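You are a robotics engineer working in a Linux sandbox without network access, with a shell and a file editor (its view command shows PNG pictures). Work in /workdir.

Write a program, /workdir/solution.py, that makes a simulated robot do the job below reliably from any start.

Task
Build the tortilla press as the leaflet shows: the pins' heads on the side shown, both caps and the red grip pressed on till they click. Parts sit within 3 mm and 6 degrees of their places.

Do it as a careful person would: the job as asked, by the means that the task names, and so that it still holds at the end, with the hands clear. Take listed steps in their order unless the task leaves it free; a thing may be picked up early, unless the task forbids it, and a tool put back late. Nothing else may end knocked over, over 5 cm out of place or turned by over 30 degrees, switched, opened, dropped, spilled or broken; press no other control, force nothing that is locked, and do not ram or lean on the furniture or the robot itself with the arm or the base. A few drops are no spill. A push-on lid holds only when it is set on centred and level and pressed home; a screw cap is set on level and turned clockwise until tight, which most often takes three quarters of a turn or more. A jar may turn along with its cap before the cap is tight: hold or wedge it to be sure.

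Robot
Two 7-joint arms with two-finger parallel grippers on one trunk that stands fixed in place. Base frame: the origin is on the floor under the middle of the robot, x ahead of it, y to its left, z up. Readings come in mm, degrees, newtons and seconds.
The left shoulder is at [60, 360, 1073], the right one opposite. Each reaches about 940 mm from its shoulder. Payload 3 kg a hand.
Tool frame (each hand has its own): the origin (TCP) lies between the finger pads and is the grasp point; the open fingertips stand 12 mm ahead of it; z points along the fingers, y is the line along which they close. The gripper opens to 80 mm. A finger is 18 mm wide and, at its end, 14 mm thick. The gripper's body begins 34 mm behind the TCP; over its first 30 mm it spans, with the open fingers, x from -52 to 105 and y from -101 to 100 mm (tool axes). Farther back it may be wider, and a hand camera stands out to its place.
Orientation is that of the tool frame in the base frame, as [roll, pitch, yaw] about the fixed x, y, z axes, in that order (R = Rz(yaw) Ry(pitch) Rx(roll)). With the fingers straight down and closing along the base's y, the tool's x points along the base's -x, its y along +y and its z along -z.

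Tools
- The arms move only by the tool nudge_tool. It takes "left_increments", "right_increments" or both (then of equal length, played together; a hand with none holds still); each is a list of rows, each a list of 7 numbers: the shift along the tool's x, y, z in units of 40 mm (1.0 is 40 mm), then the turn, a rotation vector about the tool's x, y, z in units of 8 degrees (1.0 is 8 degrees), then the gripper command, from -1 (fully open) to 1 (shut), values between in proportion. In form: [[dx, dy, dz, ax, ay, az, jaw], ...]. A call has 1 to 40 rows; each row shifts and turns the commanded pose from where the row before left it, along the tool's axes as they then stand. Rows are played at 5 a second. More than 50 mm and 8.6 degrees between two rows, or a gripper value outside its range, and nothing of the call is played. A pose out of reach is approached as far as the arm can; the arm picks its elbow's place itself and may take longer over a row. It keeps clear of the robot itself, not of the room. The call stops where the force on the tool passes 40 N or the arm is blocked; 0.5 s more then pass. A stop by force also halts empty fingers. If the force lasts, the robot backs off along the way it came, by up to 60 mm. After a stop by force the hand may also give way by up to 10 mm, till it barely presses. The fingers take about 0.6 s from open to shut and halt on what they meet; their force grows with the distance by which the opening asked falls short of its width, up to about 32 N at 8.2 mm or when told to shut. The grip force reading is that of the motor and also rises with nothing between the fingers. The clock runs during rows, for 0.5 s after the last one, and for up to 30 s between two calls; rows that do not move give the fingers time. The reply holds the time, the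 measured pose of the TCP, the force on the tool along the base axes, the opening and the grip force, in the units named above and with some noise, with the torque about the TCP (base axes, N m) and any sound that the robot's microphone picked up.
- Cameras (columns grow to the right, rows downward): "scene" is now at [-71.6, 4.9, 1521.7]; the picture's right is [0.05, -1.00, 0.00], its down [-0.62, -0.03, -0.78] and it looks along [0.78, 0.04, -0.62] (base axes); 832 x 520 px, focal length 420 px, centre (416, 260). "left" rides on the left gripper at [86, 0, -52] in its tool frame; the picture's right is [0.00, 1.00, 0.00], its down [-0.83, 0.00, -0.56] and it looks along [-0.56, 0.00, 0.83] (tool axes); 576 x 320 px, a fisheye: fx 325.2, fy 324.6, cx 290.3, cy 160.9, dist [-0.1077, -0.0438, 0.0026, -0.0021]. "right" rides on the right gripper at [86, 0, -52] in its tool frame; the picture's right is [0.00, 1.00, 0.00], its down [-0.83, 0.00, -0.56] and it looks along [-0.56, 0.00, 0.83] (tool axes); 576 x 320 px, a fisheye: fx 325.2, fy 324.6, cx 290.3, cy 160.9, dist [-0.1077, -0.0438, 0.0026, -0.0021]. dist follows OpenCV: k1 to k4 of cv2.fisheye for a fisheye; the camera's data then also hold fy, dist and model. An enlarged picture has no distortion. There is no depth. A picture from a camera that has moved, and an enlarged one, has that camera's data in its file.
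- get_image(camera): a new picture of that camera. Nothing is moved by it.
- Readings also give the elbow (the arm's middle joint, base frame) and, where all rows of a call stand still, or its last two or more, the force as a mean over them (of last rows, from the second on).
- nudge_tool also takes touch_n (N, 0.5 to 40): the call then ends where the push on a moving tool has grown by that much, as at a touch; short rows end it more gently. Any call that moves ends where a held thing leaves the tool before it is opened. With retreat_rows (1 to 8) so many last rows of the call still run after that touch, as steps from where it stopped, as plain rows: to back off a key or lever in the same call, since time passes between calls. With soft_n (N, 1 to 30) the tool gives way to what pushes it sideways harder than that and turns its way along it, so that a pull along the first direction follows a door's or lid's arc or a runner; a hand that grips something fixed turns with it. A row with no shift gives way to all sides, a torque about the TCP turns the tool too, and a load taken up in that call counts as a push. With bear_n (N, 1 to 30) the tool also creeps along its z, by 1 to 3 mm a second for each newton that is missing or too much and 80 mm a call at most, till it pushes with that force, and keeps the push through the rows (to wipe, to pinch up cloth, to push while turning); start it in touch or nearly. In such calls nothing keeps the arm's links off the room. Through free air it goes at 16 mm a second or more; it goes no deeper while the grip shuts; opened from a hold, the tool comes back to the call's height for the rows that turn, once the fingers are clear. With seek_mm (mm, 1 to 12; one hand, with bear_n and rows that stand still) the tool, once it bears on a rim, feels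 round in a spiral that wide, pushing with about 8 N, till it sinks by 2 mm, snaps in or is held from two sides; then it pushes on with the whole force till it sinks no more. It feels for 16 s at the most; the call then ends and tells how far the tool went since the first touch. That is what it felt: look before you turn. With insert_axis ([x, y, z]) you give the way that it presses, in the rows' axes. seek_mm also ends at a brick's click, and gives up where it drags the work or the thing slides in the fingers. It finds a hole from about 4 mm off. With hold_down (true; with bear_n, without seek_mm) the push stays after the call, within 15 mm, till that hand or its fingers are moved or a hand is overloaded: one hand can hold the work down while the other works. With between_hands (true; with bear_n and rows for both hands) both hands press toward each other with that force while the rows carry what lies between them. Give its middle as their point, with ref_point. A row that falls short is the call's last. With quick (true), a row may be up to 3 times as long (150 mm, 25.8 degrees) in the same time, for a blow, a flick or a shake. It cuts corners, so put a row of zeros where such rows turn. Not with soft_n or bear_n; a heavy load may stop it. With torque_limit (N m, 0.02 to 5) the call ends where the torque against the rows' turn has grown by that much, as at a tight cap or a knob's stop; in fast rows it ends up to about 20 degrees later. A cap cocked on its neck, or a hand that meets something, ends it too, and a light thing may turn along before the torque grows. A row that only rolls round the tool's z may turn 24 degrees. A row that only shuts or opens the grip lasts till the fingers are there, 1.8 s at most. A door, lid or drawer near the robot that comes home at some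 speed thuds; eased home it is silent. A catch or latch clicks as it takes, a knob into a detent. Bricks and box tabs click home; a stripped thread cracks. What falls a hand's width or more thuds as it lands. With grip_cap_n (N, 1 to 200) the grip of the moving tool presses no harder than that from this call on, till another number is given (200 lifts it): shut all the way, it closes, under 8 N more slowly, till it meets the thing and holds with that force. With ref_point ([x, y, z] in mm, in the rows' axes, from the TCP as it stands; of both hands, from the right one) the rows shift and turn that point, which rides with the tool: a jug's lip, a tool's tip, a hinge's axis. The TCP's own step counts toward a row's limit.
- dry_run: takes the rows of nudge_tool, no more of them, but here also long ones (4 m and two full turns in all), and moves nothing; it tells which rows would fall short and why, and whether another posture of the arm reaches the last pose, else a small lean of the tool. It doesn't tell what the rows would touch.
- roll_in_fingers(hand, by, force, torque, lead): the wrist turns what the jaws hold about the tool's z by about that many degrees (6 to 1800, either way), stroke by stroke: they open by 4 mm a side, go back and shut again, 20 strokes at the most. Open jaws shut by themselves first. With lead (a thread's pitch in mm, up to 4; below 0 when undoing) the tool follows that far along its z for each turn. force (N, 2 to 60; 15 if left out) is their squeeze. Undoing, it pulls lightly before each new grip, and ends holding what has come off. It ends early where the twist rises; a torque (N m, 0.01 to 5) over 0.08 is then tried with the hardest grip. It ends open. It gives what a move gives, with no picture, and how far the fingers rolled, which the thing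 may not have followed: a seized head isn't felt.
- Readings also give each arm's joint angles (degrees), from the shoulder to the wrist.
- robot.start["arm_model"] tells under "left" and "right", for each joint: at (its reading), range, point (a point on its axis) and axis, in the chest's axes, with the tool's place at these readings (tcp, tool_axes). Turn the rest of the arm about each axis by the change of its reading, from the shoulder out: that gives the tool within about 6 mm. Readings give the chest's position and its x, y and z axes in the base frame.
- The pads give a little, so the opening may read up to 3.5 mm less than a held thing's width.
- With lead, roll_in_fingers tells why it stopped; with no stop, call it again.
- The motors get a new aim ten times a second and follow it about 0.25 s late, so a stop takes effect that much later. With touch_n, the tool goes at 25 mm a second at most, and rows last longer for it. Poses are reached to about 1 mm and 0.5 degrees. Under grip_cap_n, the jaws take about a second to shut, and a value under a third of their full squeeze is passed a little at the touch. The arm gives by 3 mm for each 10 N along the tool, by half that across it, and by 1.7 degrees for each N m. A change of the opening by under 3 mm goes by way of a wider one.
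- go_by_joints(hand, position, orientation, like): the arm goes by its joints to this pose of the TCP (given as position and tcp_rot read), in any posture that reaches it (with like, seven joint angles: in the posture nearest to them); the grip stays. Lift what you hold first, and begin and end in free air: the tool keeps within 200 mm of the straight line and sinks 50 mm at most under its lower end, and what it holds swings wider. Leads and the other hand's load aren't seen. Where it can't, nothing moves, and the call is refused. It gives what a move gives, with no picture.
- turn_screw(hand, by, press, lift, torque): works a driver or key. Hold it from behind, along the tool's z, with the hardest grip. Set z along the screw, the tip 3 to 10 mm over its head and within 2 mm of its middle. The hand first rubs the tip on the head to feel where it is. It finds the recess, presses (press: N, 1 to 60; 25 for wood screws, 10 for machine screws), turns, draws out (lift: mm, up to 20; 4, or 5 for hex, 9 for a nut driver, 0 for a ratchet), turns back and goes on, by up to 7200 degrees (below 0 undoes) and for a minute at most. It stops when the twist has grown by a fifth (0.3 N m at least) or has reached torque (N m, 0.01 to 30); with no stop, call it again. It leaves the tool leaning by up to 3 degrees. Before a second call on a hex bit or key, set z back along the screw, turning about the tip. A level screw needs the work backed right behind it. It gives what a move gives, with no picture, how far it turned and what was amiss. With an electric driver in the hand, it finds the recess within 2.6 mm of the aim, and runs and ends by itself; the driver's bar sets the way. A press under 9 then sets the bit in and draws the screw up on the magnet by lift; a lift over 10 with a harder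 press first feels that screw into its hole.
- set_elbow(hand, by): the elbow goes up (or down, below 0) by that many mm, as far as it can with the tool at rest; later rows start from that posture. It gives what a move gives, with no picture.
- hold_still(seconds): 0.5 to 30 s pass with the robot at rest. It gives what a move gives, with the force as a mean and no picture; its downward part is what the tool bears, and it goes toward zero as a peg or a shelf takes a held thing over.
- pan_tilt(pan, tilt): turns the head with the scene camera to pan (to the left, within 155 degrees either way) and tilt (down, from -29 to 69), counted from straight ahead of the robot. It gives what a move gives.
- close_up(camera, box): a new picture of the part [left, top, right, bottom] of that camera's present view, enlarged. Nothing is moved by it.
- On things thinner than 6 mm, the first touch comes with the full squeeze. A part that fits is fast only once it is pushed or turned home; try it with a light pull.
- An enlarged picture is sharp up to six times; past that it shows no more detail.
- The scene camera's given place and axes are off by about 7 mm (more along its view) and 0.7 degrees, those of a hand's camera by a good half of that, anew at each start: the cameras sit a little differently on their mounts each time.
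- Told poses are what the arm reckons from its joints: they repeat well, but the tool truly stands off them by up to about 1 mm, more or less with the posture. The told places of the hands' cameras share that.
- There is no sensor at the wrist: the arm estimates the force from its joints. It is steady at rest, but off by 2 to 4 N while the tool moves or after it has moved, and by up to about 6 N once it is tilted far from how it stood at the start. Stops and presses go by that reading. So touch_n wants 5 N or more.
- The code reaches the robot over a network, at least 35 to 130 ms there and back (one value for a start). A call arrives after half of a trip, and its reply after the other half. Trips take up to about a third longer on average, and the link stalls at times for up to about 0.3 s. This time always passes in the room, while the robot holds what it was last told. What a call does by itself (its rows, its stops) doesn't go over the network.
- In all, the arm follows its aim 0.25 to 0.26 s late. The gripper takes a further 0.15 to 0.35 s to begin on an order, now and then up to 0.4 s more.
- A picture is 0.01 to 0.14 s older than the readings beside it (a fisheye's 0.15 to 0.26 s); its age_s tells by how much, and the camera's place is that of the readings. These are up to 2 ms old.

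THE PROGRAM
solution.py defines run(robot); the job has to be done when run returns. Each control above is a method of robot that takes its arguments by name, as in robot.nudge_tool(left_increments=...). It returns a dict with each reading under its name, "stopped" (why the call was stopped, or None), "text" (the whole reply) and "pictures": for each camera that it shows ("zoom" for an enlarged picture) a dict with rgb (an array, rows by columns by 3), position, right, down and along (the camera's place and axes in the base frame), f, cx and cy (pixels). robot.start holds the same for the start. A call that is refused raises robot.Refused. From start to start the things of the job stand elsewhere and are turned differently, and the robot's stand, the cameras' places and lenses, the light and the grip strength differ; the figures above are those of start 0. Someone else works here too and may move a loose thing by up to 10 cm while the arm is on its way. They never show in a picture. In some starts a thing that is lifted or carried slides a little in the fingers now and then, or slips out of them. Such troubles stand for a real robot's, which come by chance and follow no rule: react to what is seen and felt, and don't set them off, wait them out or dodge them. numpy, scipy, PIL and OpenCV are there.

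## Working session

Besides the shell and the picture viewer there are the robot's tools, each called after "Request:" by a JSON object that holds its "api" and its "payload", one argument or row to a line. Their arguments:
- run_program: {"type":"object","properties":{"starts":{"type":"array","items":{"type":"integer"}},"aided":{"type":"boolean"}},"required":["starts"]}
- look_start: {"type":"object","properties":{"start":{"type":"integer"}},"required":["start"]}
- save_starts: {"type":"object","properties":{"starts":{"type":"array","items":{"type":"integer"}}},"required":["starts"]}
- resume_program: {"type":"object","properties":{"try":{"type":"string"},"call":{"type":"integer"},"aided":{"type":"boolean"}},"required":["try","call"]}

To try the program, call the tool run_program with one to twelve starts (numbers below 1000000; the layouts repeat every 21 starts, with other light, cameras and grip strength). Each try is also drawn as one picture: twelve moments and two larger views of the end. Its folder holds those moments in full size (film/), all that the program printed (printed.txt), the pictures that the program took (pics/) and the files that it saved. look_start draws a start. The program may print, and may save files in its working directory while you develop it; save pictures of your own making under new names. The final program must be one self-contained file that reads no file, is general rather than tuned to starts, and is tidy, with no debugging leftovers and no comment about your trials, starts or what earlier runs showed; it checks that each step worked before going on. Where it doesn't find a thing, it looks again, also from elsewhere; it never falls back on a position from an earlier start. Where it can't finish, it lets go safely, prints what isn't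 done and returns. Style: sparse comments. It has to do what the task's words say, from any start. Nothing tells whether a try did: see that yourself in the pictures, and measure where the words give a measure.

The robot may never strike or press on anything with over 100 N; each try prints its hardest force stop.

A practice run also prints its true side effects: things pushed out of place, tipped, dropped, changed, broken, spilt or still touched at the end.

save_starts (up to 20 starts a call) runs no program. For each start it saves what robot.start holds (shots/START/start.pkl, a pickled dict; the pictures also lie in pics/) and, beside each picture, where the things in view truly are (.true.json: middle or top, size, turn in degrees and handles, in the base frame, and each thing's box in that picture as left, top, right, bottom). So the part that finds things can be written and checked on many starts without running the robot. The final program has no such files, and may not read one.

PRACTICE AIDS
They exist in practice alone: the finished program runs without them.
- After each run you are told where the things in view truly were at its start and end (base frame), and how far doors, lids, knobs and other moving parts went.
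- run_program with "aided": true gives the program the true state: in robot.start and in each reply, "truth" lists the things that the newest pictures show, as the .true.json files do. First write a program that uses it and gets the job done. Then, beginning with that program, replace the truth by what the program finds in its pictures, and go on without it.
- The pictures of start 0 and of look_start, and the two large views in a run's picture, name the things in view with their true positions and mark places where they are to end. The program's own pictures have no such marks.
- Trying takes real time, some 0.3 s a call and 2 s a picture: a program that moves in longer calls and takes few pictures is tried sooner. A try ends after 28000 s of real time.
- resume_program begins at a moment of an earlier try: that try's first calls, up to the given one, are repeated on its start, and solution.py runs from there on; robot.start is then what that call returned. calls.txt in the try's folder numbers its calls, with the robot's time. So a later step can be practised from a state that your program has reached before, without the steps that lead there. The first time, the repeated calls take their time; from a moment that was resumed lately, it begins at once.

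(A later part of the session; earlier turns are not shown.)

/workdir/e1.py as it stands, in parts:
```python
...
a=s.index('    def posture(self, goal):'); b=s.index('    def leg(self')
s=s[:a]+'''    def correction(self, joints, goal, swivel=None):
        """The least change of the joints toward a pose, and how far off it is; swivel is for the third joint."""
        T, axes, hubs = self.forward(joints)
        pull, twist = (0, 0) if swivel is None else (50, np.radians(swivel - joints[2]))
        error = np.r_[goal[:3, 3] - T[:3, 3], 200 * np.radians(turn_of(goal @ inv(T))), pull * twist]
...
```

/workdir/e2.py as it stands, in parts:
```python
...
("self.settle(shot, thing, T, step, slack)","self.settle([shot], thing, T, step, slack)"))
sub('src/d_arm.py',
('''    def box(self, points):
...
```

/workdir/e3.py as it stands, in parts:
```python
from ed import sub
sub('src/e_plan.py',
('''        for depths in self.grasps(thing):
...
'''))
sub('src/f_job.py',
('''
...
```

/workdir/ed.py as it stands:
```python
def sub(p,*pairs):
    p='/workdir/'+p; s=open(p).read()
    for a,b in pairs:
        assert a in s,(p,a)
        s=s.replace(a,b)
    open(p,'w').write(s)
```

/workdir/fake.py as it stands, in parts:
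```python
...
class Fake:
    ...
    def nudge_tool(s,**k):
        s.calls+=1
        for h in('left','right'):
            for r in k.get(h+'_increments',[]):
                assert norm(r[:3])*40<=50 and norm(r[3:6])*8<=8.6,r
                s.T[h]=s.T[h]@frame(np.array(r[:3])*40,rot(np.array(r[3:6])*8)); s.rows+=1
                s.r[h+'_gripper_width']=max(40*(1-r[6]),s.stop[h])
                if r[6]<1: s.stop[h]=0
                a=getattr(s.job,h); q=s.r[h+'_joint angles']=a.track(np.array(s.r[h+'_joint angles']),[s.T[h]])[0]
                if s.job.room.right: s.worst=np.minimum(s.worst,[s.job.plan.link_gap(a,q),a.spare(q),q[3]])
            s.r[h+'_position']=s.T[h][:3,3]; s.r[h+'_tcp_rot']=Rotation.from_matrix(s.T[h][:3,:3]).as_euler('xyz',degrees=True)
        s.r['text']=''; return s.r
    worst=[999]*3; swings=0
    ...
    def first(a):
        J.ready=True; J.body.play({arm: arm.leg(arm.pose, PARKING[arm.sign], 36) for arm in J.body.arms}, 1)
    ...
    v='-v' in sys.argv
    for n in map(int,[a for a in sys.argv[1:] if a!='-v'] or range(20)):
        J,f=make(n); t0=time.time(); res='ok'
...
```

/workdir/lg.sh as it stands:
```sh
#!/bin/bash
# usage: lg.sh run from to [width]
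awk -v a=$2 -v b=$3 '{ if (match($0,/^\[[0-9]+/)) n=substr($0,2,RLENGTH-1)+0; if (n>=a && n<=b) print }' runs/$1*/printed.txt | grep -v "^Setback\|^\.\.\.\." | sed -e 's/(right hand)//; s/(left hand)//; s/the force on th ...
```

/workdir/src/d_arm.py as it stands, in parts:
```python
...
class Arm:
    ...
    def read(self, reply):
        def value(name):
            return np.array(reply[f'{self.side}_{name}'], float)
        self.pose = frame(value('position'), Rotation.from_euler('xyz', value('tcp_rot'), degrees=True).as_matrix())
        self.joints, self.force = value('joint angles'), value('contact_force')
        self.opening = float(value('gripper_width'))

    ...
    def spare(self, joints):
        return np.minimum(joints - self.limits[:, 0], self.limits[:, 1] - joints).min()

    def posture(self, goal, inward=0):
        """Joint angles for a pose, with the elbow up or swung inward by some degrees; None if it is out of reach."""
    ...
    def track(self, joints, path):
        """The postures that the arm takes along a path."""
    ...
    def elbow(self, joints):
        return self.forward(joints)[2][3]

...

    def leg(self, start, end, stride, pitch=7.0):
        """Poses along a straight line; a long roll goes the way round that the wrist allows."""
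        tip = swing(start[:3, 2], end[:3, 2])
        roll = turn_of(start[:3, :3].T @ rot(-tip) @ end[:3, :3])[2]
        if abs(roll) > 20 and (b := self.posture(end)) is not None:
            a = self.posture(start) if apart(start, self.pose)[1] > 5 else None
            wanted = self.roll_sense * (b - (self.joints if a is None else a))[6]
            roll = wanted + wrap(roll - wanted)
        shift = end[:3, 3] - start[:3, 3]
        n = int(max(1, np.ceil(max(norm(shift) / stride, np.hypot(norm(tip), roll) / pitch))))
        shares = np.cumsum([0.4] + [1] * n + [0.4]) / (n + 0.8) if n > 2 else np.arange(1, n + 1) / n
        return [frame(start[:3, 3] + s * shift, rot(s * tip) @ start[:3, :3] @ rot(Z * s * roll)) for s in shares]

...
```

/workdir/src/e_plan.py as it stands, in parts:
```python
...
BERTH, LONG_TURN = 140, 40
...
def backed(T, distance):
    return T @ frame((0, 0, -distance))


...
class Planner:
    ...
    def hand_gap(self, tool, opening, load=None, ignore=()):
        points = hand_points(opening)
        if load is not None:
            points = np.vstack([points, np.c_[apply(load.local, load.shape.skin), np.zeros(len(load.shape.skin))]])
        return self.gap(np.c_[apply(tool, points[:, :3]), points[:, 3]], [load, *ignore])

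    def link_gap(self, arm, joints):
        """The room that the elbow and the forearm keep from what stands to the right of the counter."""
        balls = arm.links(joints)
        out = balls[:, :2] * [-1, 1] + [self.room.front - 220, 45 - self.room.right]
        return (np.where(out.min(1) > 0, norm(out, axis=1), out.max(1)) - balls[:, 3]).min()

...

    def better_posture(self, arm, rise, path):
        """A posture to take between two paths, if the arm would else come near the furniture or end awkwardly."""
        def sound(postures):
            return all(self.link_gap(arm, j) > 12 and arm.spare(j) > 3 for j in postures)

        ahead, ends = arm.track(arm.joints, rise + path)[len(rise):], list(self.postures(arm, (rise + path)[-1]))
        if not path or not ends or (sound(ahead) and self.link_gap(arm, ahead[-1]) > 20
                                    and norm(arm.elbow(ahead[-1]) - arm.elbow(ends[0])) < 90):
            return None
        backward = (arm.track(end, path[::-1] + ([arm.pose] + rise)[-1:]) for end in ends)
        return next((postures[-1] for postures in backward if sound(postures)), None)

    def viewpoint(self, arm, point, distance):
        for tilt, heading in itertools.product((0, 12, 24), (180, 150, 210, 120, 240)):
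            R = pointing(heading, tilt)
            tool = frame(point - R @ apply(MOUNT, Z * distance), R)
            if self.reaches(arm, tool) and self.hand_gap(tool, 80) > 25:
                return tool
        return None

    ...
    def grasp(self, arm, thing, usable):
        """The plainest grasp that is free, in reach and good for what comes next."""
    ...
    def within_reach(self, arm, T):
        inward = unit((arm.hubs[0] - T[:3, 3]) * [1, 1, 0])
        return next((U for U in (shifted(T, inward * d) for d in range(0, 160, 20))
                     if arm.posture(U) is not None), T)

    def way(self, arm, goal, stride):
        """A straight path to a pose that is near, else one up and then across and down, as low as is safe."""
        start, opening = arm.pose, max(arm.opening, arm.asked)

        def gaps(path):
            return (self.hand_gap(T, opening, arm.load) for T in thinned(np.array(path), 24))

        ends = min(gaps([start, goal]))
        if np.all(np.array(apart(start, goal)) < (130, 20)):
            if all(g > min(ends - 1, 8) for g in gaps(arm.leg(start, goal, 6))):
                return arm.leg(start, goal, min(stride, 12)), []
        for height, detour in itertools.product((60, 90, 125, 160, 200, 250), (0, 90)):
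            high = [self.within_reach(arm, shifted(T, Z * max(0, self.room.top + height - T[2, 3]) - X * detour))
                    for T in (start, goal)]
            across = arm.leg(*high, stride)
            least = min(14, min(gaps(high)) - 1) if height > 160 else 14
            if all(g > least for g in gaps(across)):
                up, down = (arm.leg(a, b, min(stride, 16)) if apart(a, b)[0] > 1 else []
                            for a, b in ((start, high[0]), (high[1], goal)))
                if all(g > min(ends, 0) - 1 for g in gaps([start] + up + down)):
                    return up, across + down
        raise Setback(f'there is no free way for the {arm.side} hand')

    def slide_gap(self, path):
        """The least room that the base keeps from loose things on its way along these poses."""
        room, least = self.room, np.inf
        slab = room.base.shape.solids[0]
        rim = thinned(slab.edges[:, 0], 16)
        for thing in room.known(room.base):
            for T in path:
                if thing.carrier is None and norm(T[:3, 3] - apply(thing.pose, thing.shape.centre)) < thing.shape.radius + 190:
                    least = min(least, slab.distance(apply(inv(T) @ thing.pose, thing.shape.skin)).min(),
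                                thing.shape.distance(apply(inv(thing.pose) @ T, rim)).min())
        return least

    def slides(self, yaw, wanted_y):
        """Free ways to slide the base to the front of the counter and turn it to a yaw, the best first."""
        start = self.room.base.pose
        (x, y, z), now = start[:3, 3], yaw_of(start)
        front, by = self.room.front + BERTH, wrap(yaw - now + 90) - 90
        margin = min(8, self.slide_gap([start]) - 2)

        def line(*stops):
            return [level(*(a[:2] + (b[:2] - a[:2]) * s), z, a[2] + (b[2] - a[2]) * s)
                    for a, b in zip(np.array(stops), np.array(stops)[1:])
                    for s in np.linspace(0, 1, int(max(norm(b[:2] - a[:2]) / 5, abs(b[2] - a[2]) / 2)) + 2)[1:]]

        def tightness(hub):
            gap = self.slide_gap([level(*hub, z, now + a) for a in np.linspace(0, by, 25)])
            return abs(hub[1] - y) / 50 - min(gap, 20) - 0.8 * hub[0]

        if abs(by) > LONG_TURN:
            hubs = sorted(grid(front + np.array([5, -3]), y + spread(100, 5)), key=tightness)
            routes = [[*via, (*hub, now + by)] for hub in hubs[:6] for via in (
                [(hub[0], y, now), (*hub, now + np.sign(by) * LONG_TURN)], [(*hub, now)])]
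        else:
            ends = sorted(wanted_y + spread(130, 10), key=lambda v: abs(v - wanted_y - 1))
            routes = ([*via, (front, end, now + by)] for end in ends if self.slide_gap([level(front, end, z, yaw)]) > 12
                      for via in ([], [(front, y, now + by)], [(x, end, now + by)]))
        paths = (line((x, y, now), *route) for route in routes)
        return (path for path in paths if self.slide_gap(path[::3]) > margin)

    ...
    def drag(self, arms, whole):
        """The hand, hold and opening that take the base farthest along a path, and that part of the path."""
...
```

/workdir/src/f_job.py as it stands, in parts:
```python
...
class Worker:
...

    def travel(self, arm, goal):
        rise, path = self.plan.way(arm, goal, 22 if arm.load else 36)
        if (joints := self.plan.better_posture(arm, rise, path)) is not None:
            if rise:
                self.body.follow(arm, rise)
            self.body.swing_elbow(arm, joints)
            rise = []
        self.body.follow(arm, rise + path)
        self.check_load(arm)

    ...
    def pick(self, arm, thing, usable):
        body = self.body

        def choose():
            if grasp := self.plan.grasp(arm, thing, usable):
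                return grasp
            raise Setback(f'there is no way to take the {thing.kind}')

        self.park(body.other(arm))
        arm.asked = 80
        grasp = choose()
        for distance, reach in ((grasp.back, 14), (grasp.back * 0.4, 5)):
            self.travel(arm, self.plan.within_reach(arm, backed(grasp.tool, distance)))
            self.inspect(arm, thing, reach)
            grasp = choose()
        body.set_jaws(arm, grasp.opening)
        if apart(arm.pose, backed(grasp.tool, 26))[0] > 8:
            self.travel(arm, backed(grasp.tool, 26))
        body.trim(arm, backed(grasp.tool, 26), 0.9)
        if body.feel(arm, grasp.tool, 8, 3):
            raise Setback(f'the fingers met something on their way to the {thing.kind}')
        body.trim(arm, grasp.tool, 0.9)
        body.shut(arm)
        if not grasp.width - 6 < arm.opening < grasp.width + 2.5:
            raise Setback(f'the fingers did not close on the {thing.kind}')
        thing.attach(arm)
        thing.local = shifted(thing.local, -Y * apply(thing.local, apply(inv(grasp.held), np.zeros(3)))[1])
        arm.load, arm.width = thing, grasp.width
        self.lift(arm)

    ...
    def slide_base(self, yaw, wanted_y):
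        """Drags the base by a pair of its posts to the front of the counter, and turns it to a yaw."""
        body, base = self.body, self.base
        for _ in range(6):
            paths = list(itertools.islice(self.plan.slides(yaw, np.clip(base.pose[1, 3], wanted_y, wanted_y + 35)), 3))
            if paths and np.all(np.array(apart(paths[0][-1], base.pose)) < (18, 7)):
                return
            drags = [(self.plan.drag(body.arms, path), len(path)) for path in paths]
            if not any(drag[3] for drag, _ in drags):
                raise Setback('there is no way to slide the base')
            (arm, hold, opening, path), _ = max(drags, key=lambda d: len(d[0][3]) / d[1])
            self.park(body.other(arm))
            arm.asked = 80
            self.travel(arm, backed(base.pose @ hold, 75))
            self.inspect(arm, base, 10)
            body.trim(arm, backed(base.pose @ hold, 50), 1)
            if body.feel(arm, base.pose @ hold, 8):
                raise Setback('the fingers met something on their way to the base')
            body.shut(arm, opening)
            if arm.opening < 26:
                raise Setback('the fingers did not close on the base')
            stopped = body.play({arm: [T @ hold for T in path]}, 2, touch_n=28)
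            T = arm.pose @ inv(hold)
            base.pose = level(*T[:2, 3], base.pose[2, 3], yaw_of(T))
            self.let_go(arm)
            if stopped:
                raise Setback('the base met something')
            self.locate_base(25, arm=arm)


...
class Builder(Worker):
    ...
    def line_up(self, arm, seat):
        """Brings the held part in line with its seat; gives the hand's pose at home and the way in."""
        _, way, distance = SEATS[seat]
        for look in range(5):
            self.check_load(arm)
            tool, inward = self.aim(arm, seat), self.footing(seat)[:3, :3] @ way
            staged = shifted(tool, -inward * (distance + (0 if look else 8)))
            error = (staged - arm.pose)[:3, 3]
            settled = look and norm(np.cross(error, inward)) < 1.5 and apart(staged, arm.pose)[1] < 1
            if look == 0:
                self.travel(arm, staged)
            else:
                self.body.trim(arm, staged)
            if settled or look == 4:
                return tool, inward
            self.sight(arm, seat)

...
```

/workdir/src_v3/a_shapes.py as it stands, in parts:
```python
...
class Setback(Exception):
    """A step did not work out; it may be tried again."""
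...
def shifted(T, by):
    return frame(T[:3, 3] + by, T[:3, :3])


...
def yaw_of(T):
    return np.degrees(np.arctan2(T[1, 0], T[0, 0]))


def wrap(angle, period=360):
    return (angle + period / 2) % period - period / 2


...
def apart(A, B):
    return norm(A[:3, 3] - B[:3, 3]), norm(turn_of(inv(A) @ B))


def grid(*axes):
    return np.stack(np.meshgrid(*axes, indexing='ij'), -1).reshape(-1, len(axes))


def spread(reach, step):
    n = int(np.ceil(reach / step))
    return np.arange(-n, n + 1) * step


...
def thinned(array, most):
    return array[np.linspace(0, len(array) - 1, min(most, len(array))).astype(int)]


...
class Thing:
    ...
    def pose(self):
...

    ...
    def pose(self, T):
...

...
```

```bash
cd /workdir && ./lg.sh 019 125 300 170 | grep -v "^\[[0-9]* [0-9]*s\] \(leaflet\|plate\|lever\|grip\|rest\|cap\|pin\) " | grep -v "fit look_in_hand\|fit sight\|fit refit"
```

```text
[125 244s] inspect right pin 14
[126 244s] match pin 0.78 [10.5 -1.1 -2.4] [ 2.1 -4.4 4.7]
[126 244s] -> [ 838. -345.2 931. ] 62.3 err [-0.2 -0.6 1. ] yaw 0 tilt 90
[127 246s] inspect right pin 5
[128 246s] match pin 0.88 [ 0.1 -0.4 -0.8] [-0.1 -0.1 0. ]
[128 246s] -> [ 838.1 -345.6 930.2] 62.3 err [-0. -0.9 0.2] yaw 0 tilt 90
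[131 252s] nudge 11 t8 r [ 817.7 -383.8 936.2] F[ 2.1 0.7 -0.1] w32.8 
[134 257s] holds pin w 21.0 [-41.1 -0. 14.7] joints [ -4. 42.1 0. 74.2 12.8 59.8 -72.3]
[134 257s] slide_in right low pin -2.5 -7
[135 265s] sight right low pin
[137 265s] in base [-92.8 -0.2 -0.3] r[-8.8 -0.5 -0.1] err [ 0.4 -0.1 0.4] yaw -2 tilt 90 | base err [-0.2 1.6 1.6] yaw 1 tilt 0
[140 276s] nudge 40 t8 r [537.3 -71.1 984.6] F[ 1.1 -0.7 -2.2] w21.0 
[141 280s] nudge 17 t8 r [536.5 -48.3 983.8] F[ 0.9 -0.2 -1.8] w21.0 
[141 280s] let_go right base 70
[144 284s] measure pin low pin
[144 284s] error low pin True [-0.6 -2.6 -0.5] 0.10329759065753502 err [-0. 0.2 0.7] yaw 0 tilt 90 | base err [ 0.4 -0.1 1.3] yaw 0 tilt 0
[144 284s] STEP low cap cpu 21
[144 284s] pick right cap
[145 291s] inspect right cap 14
[146 291s] match cap 0.82 [1.4 1. 0.1] [-0. -0. 0.3]
[146 291s] match cap 0.67 [1.4 1.1 0.1] [-0. -0. 0.3]
[146 291s] -> [ 551. -360.7 924.8] -70.8 err [0. 0.3 0.8] yaw 1 tilt 90
[147 293s] inspect right cap 5
[148 293s] match cap 0.90 [0.1 0.2 0.1] [ 0.1 0.1 -0.2]
[148 293s] -> [ 551.2 -360.5 924.9] -71.0 err [0.2 0.5 0.9] yaw 1 tilt 90
[151 298s] nudge 11 t8 r [ 550.6 -356.6 930.3] F[ 1.9 -0.1 0.1] w38.2 
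[154 304s] holds cap w 21.0 [-2.8 0. 6.1] joints [-12.7 -0.6 15.4 139.5 -17.9 39.4 87.5]
[154 304s] put_down right
[157 314s] nudge 18 t6 r [ 569.8 -127.7 930. ] F[0.3 0.3 0.2] w21.0 stopped in row 18 : TOUCH
[157 314s] let_go right
[159 318s] pick left cap
[161 324s] go_by_joints
[162 329s] inspect left cap 14
[163 329s] match cap 0.80 [ 0.8 -0.2 0.2] [-0.1 0.1 0.3]
[163 329s] match cap 0.66 [ 0.8 -0.2 0.1] [-0.1 0.1 0.4]
[163 329s] -> [ 572.8 -125.2 924.7] 45.3 err [-0.2 -0.2 0.7] yaw 1 tilt 90
[164 332s] inspect left cap 5
[165 332s] match cap 0.87 [0.2 0.2 0.6] [ 0. -0. 0.]
[165 332s] -> [ 573.1 -125. 925.3] 45.4 err [0.1 0. 1.3] yaw 1 tilt 90
[168 337s] nudge 11 t8 l [ 570.6 -127.6 928.7] F[-5.2 -1.8 2.7] w37.5 
[171 343s] holds cap w 20.8 [-2.7 -0. 3.8] joints [ 43.8 34.9 3.1 86.5 -15.7 60. 99.9]
[172 351s] back_pin right low pin
[178 364s] nudge 15 t8 r [535.7 -76.4 983.6] F[ 1.8 0.5 -1.2] w0.0 
[179 370s] nudge 25 t6 r [536.1 -63.5 984.5] F[ 1.8 0.6 -2.4] w0.0 stopped in row 25 : TOUCH
[179 370s] press
[179 370s] slide_in left low cap -3 -5.5
[180 372s] sight left low cap
[183 372s] in base [-26.9 -0.2 -0.6] r[ 8.6 -0.4 -0.4] err [ 0.2 -0.2 0.6] yaw 3 tilt 90 | base err [ 0.2 -0.3 1.6] yaw 0 tilt 0
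[187 378s] nudge 13 t8 l [532.8 51.2 981.3] F[-0.6 -2.9 -1.6] w20.8 
[188 381s] nudge 10 t7 l [532.8 48.8 981.4] F[-0.3 0.4 -1.7] w20.8 heard: snap
[191 389s] let_go left base 70
[194 393s] measure cap low cap
[194 393s] error low cap True [-0.7 0.4 0.3] 0.39084522397483845 err [-0.1 0.3 1.2] yaw 0 tilt 90 | base err [ 0.4 -0.3 1.3] yaw 0 tilt 0
[194 393s] STEP block cpu 24
[194 393s] pick left block
[195 397s] inspect left block 14
[196 397s] match block 0.89 [ 1.6 -0.4 -0.9] [-0. 0.1 0.2]
[196 397s] -> [666.3 411.9 930.4] 157.3 err [ 0.3 -0.1 0.4] yaw 0 tilt 0
[197 399s] inspect left block 5
[198 399s] match block 0.92 [ 0.4 -0. -0. ] [-0. -0. 0.]
[198 399s] -> [666.6 411.8 930.4] 157.4 err [ 0.6 -0.2 0.4] yaw 0 tilt 0
[201 404s] nudge 11 t8 l [666.6 411.7 931.8] F[-1.8 -3.5 -0.2] w71.8 
[204 410s] holds block w 55.8 [0.4 0. 1.3] joints [ 13.3 19.2 -19.3 112. 8.1 50.5 -32.9]
[204 410s] slide_in left block 1.5 -2.5
[205 413s] nudge 40 l [ 576.8 407.8 1039.5] F[-1.7 -1.3 1.8] w0.0 stopped in row 12 : the held thing left the tool; the comma
[205 413s] SETBACK the left hand did not get to its place (stopped in row 12 : the held thing left the tool; the commanded pose is now the measured one)
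[205 413s] DRIFT left [ 15. -2.9 -20.1 126.7 -1.2 56.2 -28.5] planned [ 28.9 36.6 0. 74.1 -0.3 69.6 -148.9] gap 819
[205 413s] free_hands
[205 413s] SETBACK the block has slipped out of the hand
[205 413s] let_go left
[208 420s] overview
[212 420s] top 915.1 front 502.0 right -504.0
[212 420s] base [644.2 5.8 915.1] 2 err [ 0.4 -0.3 1.3] yaw 0 tilt 0
[212 420s] block [601.2 414. 931.3] 156 err [-1.8 1. 1.3] yaw -0 tilt 0
[212 420s] review
[212 420s] locate_base 25
[213 425s] inspect left base 25 0.7
[214 425s] match base 0.82 [-0.3 0.5 -0.5] [-0. 0.2 0. ]
[216 425s] -> [643.6 5.9 915. ] 2.3 err [-0.1 -0.2 1.2] yaw 0 tilt 0
[216 425s] measure plate plate
[216 425s] error plate True [-0. -1.2 -0.1] 0.49943520201751146 err [-0.9 -0. -0.4] yaw -0 tilt 0 | base err [-0.1 -0.2 1.2] yaw 0 tilt 0
[216 425s] measure pin low pin
[216 425s] error low pin True [-0.7 -0.3 -0.6] 0.5472288337894351 err [-0.6 0.1 0.8] yaw 0 tilt 90 | base err [-0.1 -0.2 1.2] yaw 0 tilt 0
[216 425s] measure cap low cap
[216 425s] error low cap True [-0.6 -0.3 0.2] 0.09614844944978006 err [-0.4 -0.2 1.3] yaw 0 tilt 90 | base err [-0.1 -0.2 1.2] yaw 0 tilt 0
[216 425s] STEP block cpu 25
[216 425s] pick left block
[217 429s] inspect left block 14
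[218 429s] match block 0.88 [ 1.7 -0.5 -0.6] [0.1 0.1 0.4]
[218 429s] -> [602.8 413.6 930.7] 156.1 err [-0.2 0.6 0.7] yaw 0 tilt 0
[219 432s] inspect left block 5
[220 432s] match block 0.91 [-0.1 -0.1 -0.4] [-0.1 -0. -0.1]
[220 432s] -> [602.8 413.5 930.3] 156.0 err [-0.2 0.5 0.3] yaw 0 tilt 0
[224 438s] nudge 11 t8 l [602.4 414. 931.5] F[-2. -1.6 0.2] w72.0 
[229 445s] holds block w 55.8 [-0.7 0. 2.5] joints [ -0.8 8.3 -5. 126.6 1.5 45.2 -30.8]
[229 445s] slide_in left block 1.5 -2.5
[231 455s] sight left block
[234 455s] in base [ 2.7 0.1 26. ] r[ 0.2 0.4 -0.2] err [0.6 0.1 0.3] yaw 0 tilt 1 | base err [-0.2 -0.3 2. ] yaw 0 tilt 0
[237 459s] sight left block
[240 459s] in base [ 1.5 -1.7 20.2] r[-0.3 -0.1 -0.7] err [-0. 0.3 0.7] yaw 1 tilt 0 | base err [-0.5 -0.2 2.1] yaw 0 tilt 0
[244 466s] nudge 17 t8 l [698.6 5.9 985.5] F[-2.6 -1.4 3.4] w55.8 
[244 466s] straighten left block
[245 468s] nudge 6 t6 l [697.9 7.1 985.4] F[-1.5 -5.3 3.7] w55.8 
[245 468s] let_go left base 70
[248 473s] measure block block
[248 473s] error block True [-0.4 -0.9 0.2] 0.28994983017461273 err [0.6 0.2 0.8] yaw 0 tilt 0 | base err [ 0.2 -0.1 1.8] yaw 0 tilt 0
[248 473s] STEP lever cpu 27
[248 473s] pick right lever
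[251 487s] inspect right lever 14
[252 487s] match lever 0.89 [ 1.4 -0.4 -0.3] [-0. -0.1 -0.1]
[253 487s] -> [ 717.3 -171.1 926.7] 5.7 err [-0.7 -0.1 0.7] yaw -0 tilt 90
[254 490s] inspect right lever 5
[255 490s] match lever 0.89 [-0. 0. -0.2] [-0. 0. -0.]
[256 490s] -> [ 717.3 -171. 926.4] 5.7 err [-0.7 -0. 0.4] yaw -0 tilt 90
[259 496s] nudge 11 t8 r [ 712.5 -171. 937.1] F[ 1.8 0.5 -0.7] w47.5 
[262 501s] holds lever w 31.8 [-5. 0. 10.8] joints [ 0.7 30.4 18.3 94.1 -11.1 57.5 17.1]
[262 501s] slide_in right lever 1.5 -2.5
[263 508s] sight right lever
[266 508s] in base [-3.1 0.7 41.4] r[-0.1 -0.2 0.2] err [ 0. -0.1 -0.3] yaw -18 tilt 90 | base err [-0.1 -0.1 1.6] yaw 0 tilt 0
[269 516s] nudge 26 t8 r [ 625.9 5.4 1020.1] F[ 0.5 -0.3 0.5] w31.8 
[269 516s] butt_lever right
[270 520s] nudge 16 t6 r [ 629.4 5.5 1019.8] F[-0.9 0.7 -3.1] w31.8 stopped in row 12 : TOUCH
[271 520s] let_go right base 130
[274 527s] measure lever lever
[274 527s] error lever True [-1. 0.4 1.3] 0.25119998947818584 err [-1. -0.4 1. ] yaw -3 tilt 90 | base err [ 0.7 -0.3 0.9] yaw 0 tilt 0
[274 527s] STEP high pin cpu 28
[274 527s] pick right pin
[275 528s] go_by_joints
[276 532s] inspect right pin 14
[277 532s] match pin 0.76 [ 8.1 -2.6 -2. ] [-1.1 -1.6 -3.6]
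[277 532s] -> [ 788.7 -319.8 930.6] 62.2 err [ 0.5 -1.1 0.6] yaw 33 tilt 90
[278 534s] inspect right pin 5
[279 534s] match pin 0.88 [-0.4 0.3 -0.2] [ 0.1 -0.1 0.1]
[279 534s] -> [ 788.3 -319.5 930.5] 62.3 err [ 0.2 -0.8 0.5] yaw 33 tilt 90
[282 540s] nudge 11 t8 r [ 768.1 -357.7 936. ] F[ 1.7 -0.2 -0.4] w33.0 
[286 546s] holds pin w 20.8 [-41.1 -0. 15.7] joints [ -3. 31.6 1.3 92. 12.9 51.6 -71.9]
[286 546s] slide_in right high pin -2.5 -7
[287 553s] sight right high pin
[289 553s] in base [-93.9 -1.8 -1. ] r[-8.1 -0.1 -0.3] err [0.7 0.8 0. ] yaw -2 tilt 90 | base err [0.2 1.8 1.2] yaw 0 tilt 0
[292 556s] sight right high pin
[294 556s] in base [-83.5 0.3 0.5] r[-8. -0.5 -0. ] err [0.2 0.8 0.4] yaw -4 tilt 90 | base err [0.1 1.5 1.2] yaw 0 tilt 0
[296 567s] nudge 40 t8 r [ 751.3 -62.7 1015.6] F[ 1.7 -0.2 -2.7] w20.8 
[297 571s] nudge 17 t8 r [ 750.3 -39.5 1015.6] F[ 1.1 0.8 -3.2] w20.8 
[297 571s] let_go right base 70
[300 575s] measure pin high pin
[300 575s] error high pin True [-0.2 -3.1 -0.7] 0.060211260148980414 err [-0.1 -0.2 0.7] yaw 0 tilt 90 | base err [-0.3 0.2 1.6] yaw 0 tilt 0
[300 575s] STEP high cap cpu 29
[300 575s] pick right cap
```

```bash
cd /workdir && python3 - <<'E'
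from ed import sub
sub('src/e_plan.py',('''            hubs = sorted(grid(front + np.array([5, -3]), y + spread(100, 5)), key=tightness)
            routes = [[*via, (*hub, now + by)] for hub in hubs[:6] for via in (
                [(hub[0], y, now), (*hub, now + np.sign(by) * LONG_TURN)], [(*hub, now)])]
''','''            hubs = sorted(grid(front + np.array([5, -3]), y + spread(100, 5)), key=tightness)[:8]
            routes = [[(*hub, now + np.sign(by) * LONG_TURN), (*hub, now + by)] for hub in hubs[:3] if norm(hub - (x, y)) < 15]
            routes += [[*via, (*hub, now)] for hub in hubs for via in ([], [(hub[0], y, now)])]
'''),
('''        """Free ways to slide the base to the front of the counter and turn it to a yaw, the best first."""''',
'''        """Free ways to slide the base to the front of the counter and turn it to a yaw, the best first.

        A long turn is a stroke of its own, made on the spot where there is most room for it.
        """'''),
('''            high = [self.within_reach(arm, shifted(T, Z * max(0, self.room.top + height - T[2, 3]) - X * detour))
                    for T in (start, goal)]
''','''            nearest = self.room.front + (80 if arm.load else -100)
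            high = [self.within_reach(arm, shifted(T, Z * max(0, self.room.top + height - T[2, 3])
                                                   - X * np.clip(T[0, 3] - nearest, 0, detour))) for T in (start, goal)]
'''))
sub('src/f_job.py',('''            if paths and np.all(np.array(apart(paths[0][-1], base.pose)) < (18, 7)):
                return
''','''            if paths and apart(paths[0][-1], base.pose)[0] < 18 and abs(wrap(yaw - yaw_of(base.pose))) < 7:
                return
'''),
('''            (arm, hold, opening, path), _ = max(drags, key=lambda d: len(d[0][3]) / d[1])
''','''            arm, hold, opening, path = next((drag for drag, whole in drags if len(drag[3]) > min(whole - 1, 12)),
                                            max((drag for drag, _ in drags), key=lambda drag: len(drag[3])))
'''),
('''            if stopped:
                raise Setback('the base met something')''','''            if stopped and 'left the tool' not in stopped:
                raise Setback('the base met something')'''))
s=open('fake.py').read()
s=s.replace("if s.job.room.right: s.worst=np.minimum(s.worst,[s.job.plan.link_gap(a,q),a.spare(q),q[3]])",
"""if s.job.room.right:
                    w=[s.job.plan.link_gap(a,q),a.spare(q),q[3]]; s.worst=np.minimum(s.worst,w)
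                    if (w[0]<10 or w[1]<0) and '-b' in sys.argv: print('BAD',h,'call',s.calls,[x.name for x in traceback.extract_stack()][2:-3],np.round(w),np.round(s.T[h][:3,3]),np.round(q))""").replace("if a!='-v'","if a[0]!='-'")
open('fake.py','w').write(s)
E
(python3 fake.py -b 11 13 > /tmp/fa.txt & python3 fake.py -b 17 > /tmp/fb.txt; wait; cat /tmp/fa.txt /tmp/fb.txt | cut -c1-220 | awk '{k=$4; c[k]++; if (c[k]%4==1) print}')
```

```text
BAD right call 55 ['fit_cap', 'fetch', 'pick', 'travel', 'follow'] [  9.  35. 118.] [ 651. -272.  962.] [ -9.  15.  21. 118. -23.  46.  84.]
BAD right call 56 ['fit_cap', 'fetch', 'pick', 'set_jaws'] [  8.  35. 118.] [ 651. -272.  959.] [ -9.  15.  21. 118. -23.  45.  84.]
BAD right call 57 ['fit_cap', 'fetch', 'pick', 'trim', 'go', 'follow'] [  6.  35. 118.] [ 652. -273.  955.] [ -9.  16.  21. 118. -24.  45.  84.]
BAD right call 58 ['fit_cap', 'fetch', 'pick', 'feel'] [  5.  35. 118.] [ 652. -273.  954.] [ -9.  16.  21. 118. -24.  45.  84.]
BAD right call 58 ['fit_cap', 'fetch', 'pick', 'feel'] [  0.  34. 118.] [ 653. -275.  943.] [ -9.  17.  20. 118. -25.  44.  85.]
BAD right call 58 ['fit_cap', 'fetch', 'pick', 'feel'] [ -5.  34. 118.] [ 654. -277.  933.] [ -9.  18.  20. 118. -26.  42.  85.]
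BAD right call 59 ['fit_cap', 'fetch', 'pick', 'shut', 'shut'] [ -6.  34. 118.] [ 655. -278.  929.] [ -9.  18.  20. 118. -26.  42.  85.]
BAD right call 60 ['fit_cap', 'fetch', 'pick', 'shut', 'shut'] [ -6.  34. 118.] [ 655. -278.  929.] [ -9.  18.  20. 118. -26.  42.  85.]
BAD right call 61 ['fit_cap', 'fetch', 'pick', 'lift', 'go', 'follow'] [ -6.  34. 118.] [ 655. -278.  931.] [ -9.  18.  20. 118. -26.  42.  85.]
BAD right call 61 ['fit_cap', 'fetch', 'pick', 'lift', 'go', 'follow'] [  2.  35. 118.] [ 655. -278.  950.] [-10.  16.  20. 118. -24.  44.  84.]
BAD right call 62 ['fit_cap', 'fetch', 'put_down', 'travel', 'follow'] [  7.  36. 118.] [ 655. -278.  963.] [-10.  15.  21. 118. -23.  46.  83.]
11 ok ['grip'] rows 2145 calls 194 cpu 10 front 506.0 gap/spare/j4 [-6. 15. 48.] swings 3
BAD right call 51 ['fit_cap', 'fetch', 'pick', 'travel', 'follow'] [153.  -2. 119.] [ 621. -121. 1029.] [ -30.   15.   61.  119.  -48.   49. -211.]
BAD right call 51 ['fit_cap', 'fetch', 'pick', 'travel', 'follow'] [132. -27. 117.] [ 653. -249. 1017.] [ -43.   17.   60.  117.  -40.   51. -236.]
BAD right call 51 ['fit_cap', 'fetch', 'pick', 'travel', 'follow'] [ 49. -46. 107.] [ 684. -377. 1004.] [ -48.   26.   56.  107.  -39.   61. -255.]
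BAD right call 52 ['fit_cap', 'fetch', 'pick', 'travel', 'follow'] [ 40. -48. 106.] [ 688. -390.  999.] [ -48.   27.   55.  106.  -39.   62. -257.]
BAD right call 52 ['fit_cap', 'fetch', 'pick', 'travel', 'follow'] [ 24. -46. 107.] [ 689. -398.  962.] [ -47.   30.   52.  107.  -42.   59. -255.]
BAD right call 53 ['fit_cap', 'fetch', 'pick', 'set_jaws'] [ 23. -46. 107.] [ 689. -399.  959.] [ -47.   31.   52.  107.  -43.   59. -255.]
BAD right call 54 ['fit_cap', 'fetch', 'pick', 'trim', 'go', 'follow'] [ 21. -45. 107.] [ 689. -400.  955.] [ -47.   31.   52.  107.  -43.   58. -254.]
BAD right call 55 ['fit_cap', 'fetch', 'pick', 'feel'] [ 20. -45. 107.] [ 689. -400.  951.] [ -47.   31.   51.  107.  -44.   58. -254.]
BAD right call 55 ['fit_cap', 'fetch', 'pick', 'feel'] [ 16. -45. 107.] [ 690. -403.  941.] [ -46.   32.   51.  107.  -45.   57. -254.]
BAD right call 55 ['fit_cap', 'fetch', 'pick', 'feel'] [ 12. -44. 108.] [ 690. -405.  930.] [ -46.   33.   50.  108.  -46.   56. -253.]
BAD right call 57 ['fit_cap', 'fetch', 'pick', 'shut', 'shut'] [ 11. -44. 108.] [ 690. -405.  929.] [ -46.   33.   50.  108.  -46.   56. -253.]
BAD right call 58 ['fit_cap', 'fetch', 'pick', 'lift', 'go', 'follow'] [ 13. -45. 107.] [ 690. -405.  936.] [ -46.   33.   50.  107.  -45.   57. -254.]
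BAD right call 58 ['fit_cap', 'fetch', 'pick', 'lift', 'go', 'follow'] [ 18. -46. 107.] [ 690. -405.  951.] [ -47.   31.   51.  107.  -44.   58. -255.]
BAD right call 59 ['fit_cap', 'fetch', 'put_down', 'travel', 'follow'] [ 32. -38. 107.] [ 688. -394.  975.] [ -47.   29.   52.  107.  -40.   59. -247.]
BAD right call 59 ['fit_cap', 'fetch', 'put_down', 'travel', 'follow'] [ 54. -11. 109.] [ 683. -362.  975.] [ -44.   26.   50.  109.  -35.   56. -220.]
BAD right call 26 ['fit_loose', 'fetch', 'pick', 'travel', 'follow'] [  9.  60. 114.] [ 521. -270. 1224.] [ 14. -17.  -3. 114.   3.  82. -18.]
BAD right call 26 ['fit_loose', 'fetch', 'pick', 'travel', 'follow'] [ 7. 75. 99.] [ 631. -266. 1182.] [ 14.   3.  -8.  99.   7.  78. -48.]
BAD right call 26 ['fit_loose', 'fetch', 'pick', 'travel', 'follow'] [-50.  69.  75.] [ 741. -262. 1140.] [ 10.  25.  -6.  75.  13.  81. -76.]
BAD right call 26 ['fit_loose', 'fetch', 'pick', 'travel', 'follow'] [-55.  43.  49.] [ 807. -259. 1110.] [  6.  44.  -3.  49.  14.  88. -91.]
BAD right call 26 ['fit_loose', 'fetch', 'pick', 'travel', 'follow'] [-53.  54.  60.] [ 807. -259. 1055.] [  7.  42.  -4.  60.  15.  79. -93.]
BAD right call 26 ['fit_loose', 'fetch', 'pick', 'travel', 'follow'] [-51.  57.  65.] [ 807. -259. 1008.] [  7.  42.  -3.  65.  15.  73. -94.]
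BAD right call 27 ['fit_loose', 'fetch', 'pick', 'travel', 'follow'] [-51.  56.  66.] [ 807. -259. 1004.] [  7.  43.  -3.  66.  15.  72. -94.]
BAD right call 27 ['fit_loose', 'fetch', 'pick', 'travel', 'follow'] [-47.  55.  69.] [ 806. -251.  968.] [  8.  44.  -3.  69.  15.  68. -94.]
BAD right call 28 ['fit_loose', 'fetch', 'pick', 'set_jaws'] [-47.  55.  69.] [ 806. -250.  964.] [  8.  44.  -3.  69.  15.  67. -94.]
BAD right call 29 ['fit_loose', 'fetch', 'pick', 'trim', 'go', 'follow'] [-46.  55.  69.] [ 806. -249.  960.] [  8.  44.  -3.  69.  15.  67. -94.]
BAD right call 30 ['fit_loose', 'fetch', 'pick', 'feel'] [-46.  55.  69.] [ 806. -249.  959.] [  8.  44.  -3.  69.  15.  67. -95.]
BAD right call 30 ['fit_loose', 'fetch', 'pick', 'feel'] [-45.  54.  70.] [ 806. -247.  949.] [  8.  45.  -3.  70.  16.  66. -95.]
BAD right call 30 ['fit_loose', 'fetch', 'pick', 'feel'] [-44.  53.  70.] [ 806. -245.  938.] [  8.  46.  -3.  70.  16.  65. -95.]
BAD right call 31 ['fit_loose', 'fetch', 'pick', 'shut', 'shut'] [-43.  53.  70.] [ 806. -244.  935.] [  8.  46.  -3.  70.  16.  64. -95.]
BAD right call 32 ['fit_loose', 'fetch', 'pick', 'shut', 'shut'] [-43.  53.  70.] [ 806. -244.  935.] [  8.  46.  -3.  70.  16.  64. -95.]
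BAD right call 33 ['fit_loose', 'fetch', 'pick', 'lift', 'go', 'follow'] [-43.  53.  70.] [ 806. -244.  936.] [  8.  46.  -3.  70.  16.  64. -95.]
BAD right call 33 ['fit_loose', 'fetch', 'pick', 'lift', 'go', 'follow'] [-44.  54.  69.] [ 806. -244.  955.] [  8.  45.  -3.  69.  15.  66. -94.]
BAD right call 34 ['fit_loose', 'slide_in', 'line_up', 'travel', 'follow'] [-44.  55.  69.] [ 806. -244.  961.] [  8.  44.  -3.  69.  15.  67. -94.]
BAD right call 34 ['fit_loose', 'slide_in', 'line_up', 'travel', 'follow'] [-46.  56.  66.] [ 806. -244. 1001.] [  8.  43.  -3.  66.  15.  72. -93.]
BAD right call 90 ['fit_loose', 'fetch', 'pick', 'travel', 'follow'] [ 9. 80. 94.] [ 649.  -99. 1129.] [21. 13.  4. 94. -3. 70. 29.]
BAD right call 154 ['fit_grip', 'fetch', 'pick', 'travel', 'follow'] [  3.  73. 101.] [ 651. -151. 1071.] [ 20.  14.  -1. 101.   0.  66.  30.]
BAD right call 154 ['fit_grip', 'fetch', 'pick', 'travel', 'follow'] [ 9. 65. 79.] [ 733. -111. 1006.] [21. 34. -1. 79.  0. 67. 34.]
BAD right call 155 ['fit_grip', 'fetch', 'pick', 'travel', 'follow'] [ 9. 65. 80.] [ 733. -111. 1002.] [21. 34. -1. 80.  0. 66. 34.]
BAD right call 162 ['fit_grip', 'press', 'slide_in', 'line_up', 'travel', 'follow'] [10. 65. 80.] [ 733. -111.  996.] [21. 34. -1. 80.  0. 66. 34.]
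BAD right call 162 ['fit_grip', 'press', 'slide_in', 'line_up', 'travel', 'follow'] [ 8. 66. 76.] [ 733. -111. 1040.] [21. 33. -1. 76.  0. 71. 34.]
```

```bash
cd /workdir && python3 - <<'E'
from ed import sub
s=open('src/e_plan.py').read()
i=s.index('    def better_posture(self'); j=s.index('    def viewpoint(self')
s=s[:i]+'''    def leeway(self, arm, postures):
        """How well postures keep from the furniture and from the ends of the joints' ranges, up to a score of 20."""
        return min(min(self.link_gap(arm, joints), 4 * arm.spare(joints), 20) for joints in postures)

    def best_posture(self, arm, rise, path, ends):
        """The posture to take between two paths, None for the one that the arm has then, and its leeway."""
        ahead = arm.track(arm.joints, rise + path)[len(rise):]
        awkward = ends and norm(arm.elbow(ahead[-1]) - arm.elbow(ends[0])) > 90
        best, leeway = None, self.leeway(arm, ahead)
        for end in ends:
            needed = leeway + (0 if best is not None else -1 if awkward else 6)
            if needed < 20:
                postures = arm.track(end, path[::-1] + ([arm.pose] + rise)[-1:])
                if self.leeway(arm, postures) > needed:
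                    best, leeway = postures[-1], self.leeway(arm, postures)
        return best, leeway

'''+s[j:]
i=s.index('    def way(self'); j=s.index('    def slide_gap(self')
s=s[:i]+'''    def way(self, arm, goal, stride, then):
        """A rise, a posture to take after it and a path on to a goal, from where the hand can go on to another pose.

        The way to a pose that is near is straight; any other keeps as low as is safe.
        """
        start, opening, room = arm.pose, max(arm.opening, arm.asked), self.room
        beyond, ends = arm.leg(goal, then, 25), list(self.postures(arm, then))

        def gaps(path):
            return (self.hand_gap(T, opening, arm.load) for T in thinned(np.array(path), 24))

        at_ends = min(gaps([start, goal]))
        if np.all(np.array(apart(start, goal)) < (130, 20)):
            path = arm.leg(start, goal, min(stride, 12))
            if all(g > min(at_ends - 1, 8) for g in gaps(arm.leg(start, goal, 6))) \\
                    and self.leeway(arm, arm.track(arm.joints, path + beyond)) > 0:
                return [], None, path
        for height, detour in itertools.product((60, 90, 125, 160, 200, 250), (0, 90)):
            nearest = room.front + (80 if arm.load else -100)
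            high = [self.within_reach(arm, shifted(T, Z * max(0, room.top + height - T[2, 3])
                                                   - X * np.clip(T[0, 3] - nearest, 0, detour))) for T in (start, goal)]
            across = arm.leg(*high, stride, ends[0] if ends else None)
            least = min(14, min(gaps(high)) - 1) if height > 160 else 14
            if all(g > least for g in gaps(across)):
                up, down = (arm.leg(a, b, min(stride, 16)) if apart(a, b)[0] > 1 else []
                            for a, b in ((start, high[0]), (high[1], goal)))
                if all(g > min(at_ends, 0) - 1 for g in gaps([start] + up + down)):
                    joints, leeway = self.best_posture(arm, up, across + down + beyond, ends)
                    if leeway > 0:
                        return up, joints, across + down
        raise Setback(f'there is no free way for the {arm.side} hand')

'''+s[j:]
open('src/e_plan.py','w').write(s)
sub('src/d_arm.py',('''    def leg(self, start, end, stride, pitch=7.0):
        """Poses along a straight line; a long roll goes the way round that the wrist allows."""''','''    def leg(self, start, end, stride, like=None):
        """Poses along a straight line; a long roll goes the way round that the wrist allows in the end posture."""'''),
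("if abs(roll) > 20 and (b := self.posture(end)) is not None:","if abs(roll) > 20 and (b := self.posture(end) if like is None else like) is not None:"),
("np.hypot(norm(tip), roll) / pitch","np.hypot(norm(tip), roll) / 7"))
sub('src/f_job.py',('''    def travel(self, arm, goal):
        rise, path = self.plan.way(arm, goal, 22 if arm.load else 36)
        if (joints := self.plan.better_posture(arm, rise, path)) is not None:
''','''    def travel(self, arm, goal, then=None):
        rise, joints, path = self.plan.way(arm, goal, 22 if arm.load else 36, goal if then is None else then)
        if joints is not None:
'''),
("self.travel(arm, self.plan.within_reach(arm, backed(grasp.tool, distance)))","self.travel(arm, self.plan.within_reach(arm, backed(grasp.tool, distance)), grasp.tool)"),
("self.travel(arm, backed(grasp.tool, 26))","self.travel(arm, backed(grasp.tool, 26), grasp.tool)"),
("self.travel(arm, backed(base.pose @ hold, 75))","self.travel(arm, backed(base.pose @ hold, 75), base.pose @ hold)"),
("                self.travel(arm, staged)","                self.travel(arm, staged, tool)"))
E
cat > fk.sh <<'E'
#!/bin/bash
(python3 fake.py $1 0 1 2 3 4 5 6 7 8 9 > /tmp/fa.txt 2>&1 & python3 fake.py $1 10 11 12 13 14 15 16 17 18 19 > /tmp/fb.txt 2>&1; wait; cat /tmp/fa.txt /tmp/fb.txt | cut -c1-${2:-220} | awk '{k=$4; c[k]++; if ($1!="BAD" || c[k]%4==1) print}')
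E
chmod +x fk.sh; ./fk.sh -b
```

```text
0 ok ['grip'] rows 2074 calls 188 cpu 9 front 502.0 gap/spare/j4 [83. 19. 51.] swings 1
1 ok ['grip'] rows 1875 calls 179 cpu 8 front 498.0 gap/spare/j4 [64.  7. 53.] swings 2
2 ok ['grip'] rows 1972 calls 177 cpu 10 front 502.0 gap/spare/j4 [31. 13. 43.] swings 4
3 ok ['grip'] rows 1881 calls 167 cpu 8 front 504.0 gap/spare/j4 [21.  6. 35.] swings 3
4 ok ['grip'] rows 1756 calls 165 cpu 5 front 548.0 gap/spare/j4 [33.  9. 45.] swings 6
5 ok ['grip'] rows 1626 calls 153 cpu 4 front 500.0 gap/spare/j4 [40. 34. 54.] swings 2
6 ok ['grip'] rows 2099 calls 186 cpu 8 front 496.0 gap/spare/j4 [92. 12. 50.] swings 2
7 ok ['grip'] rows 1807 calls 165 cpu 5 front 502.0 gap/spare/j4 [25.  9. 48.] swings 4
8 ok ['grip'] rows 1986 calls 185 cpu 7 front 550.0 gap/spare/j4 [36. 15. 41.] swings 2
9 ok ['grip'] rows 2014 calls 177 cpu 7 front 508.0 gap/spare/j4 [26. 16. 53.] swings 2
10 ok ['grip'] rows 1732 calls 166 cpu 5 front 504.0 gap/spare/j4 [15. 12. 57.] swings 1
11 ok ['grip'] rows 2146 calls 194 cpu 11 front 506.0 gap/spare/j4 [14.  8. 48.] swings 3
12 ok ['grip'] rows 1924 calls 183 cpu 9 front 500.0 gap/spare/j4 [14. 22. 40.] swings 8
13 FAIL there is no free way for the right hand at travel ['low pin'] rows 578 calls 51 cpu 4 front 602.0 gap/spare/j4 [80.  9. 52.] swings 2
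    r:hold0 h174 t-0 l-0 | -> base 140,-22,0 | l:plate32@162,231,34 h84 t6 l-0 | ->h-180 t6 l-0 | l:hold0 h-180 t-0 l-0 | -> base 140,20,0 | r:pin22@245,-358,20 h104 t12 l0 | ->h90 t12 l32
14 ok ['grip'] rows 1923 calls 165 cpu 6 front 508.0 gap/spare/j4 [15. 21. 48.] swings 0
15 ok ['grip'] rows 1769 calls 165 cpu 5 front 502.0 gap/spare/j4 [25. 13. 61.] swings 3
16 ok ['grip'] rows 1769 calls 167 cpu 7 front 508.0 gap/spare/j4 [46. 12. 50.] swings 1
17 FAIL there is no free way for the right hand at travel ['plate'] rows 302 calls 25 cpu 2 front 496.0 gap/spare/j4 [32. 41. 57.] swings 1
    l:plate32@121,399,34 h101 t6 l0 | ->h178 t6 l-0 | l:hold0 h178 t0 l-0 | -> base 140,166,0
18 ok ['grip'] rows 1883 calls 169 cpu 6 front 502.0 gap/spare/j4 [18.  5. 48.] swings 3
19 ok ['grip'] rows 1907 calls 179 cpu 9 front 502.0 gap/spare/j4 [21. 10. 47.] swings 2
```

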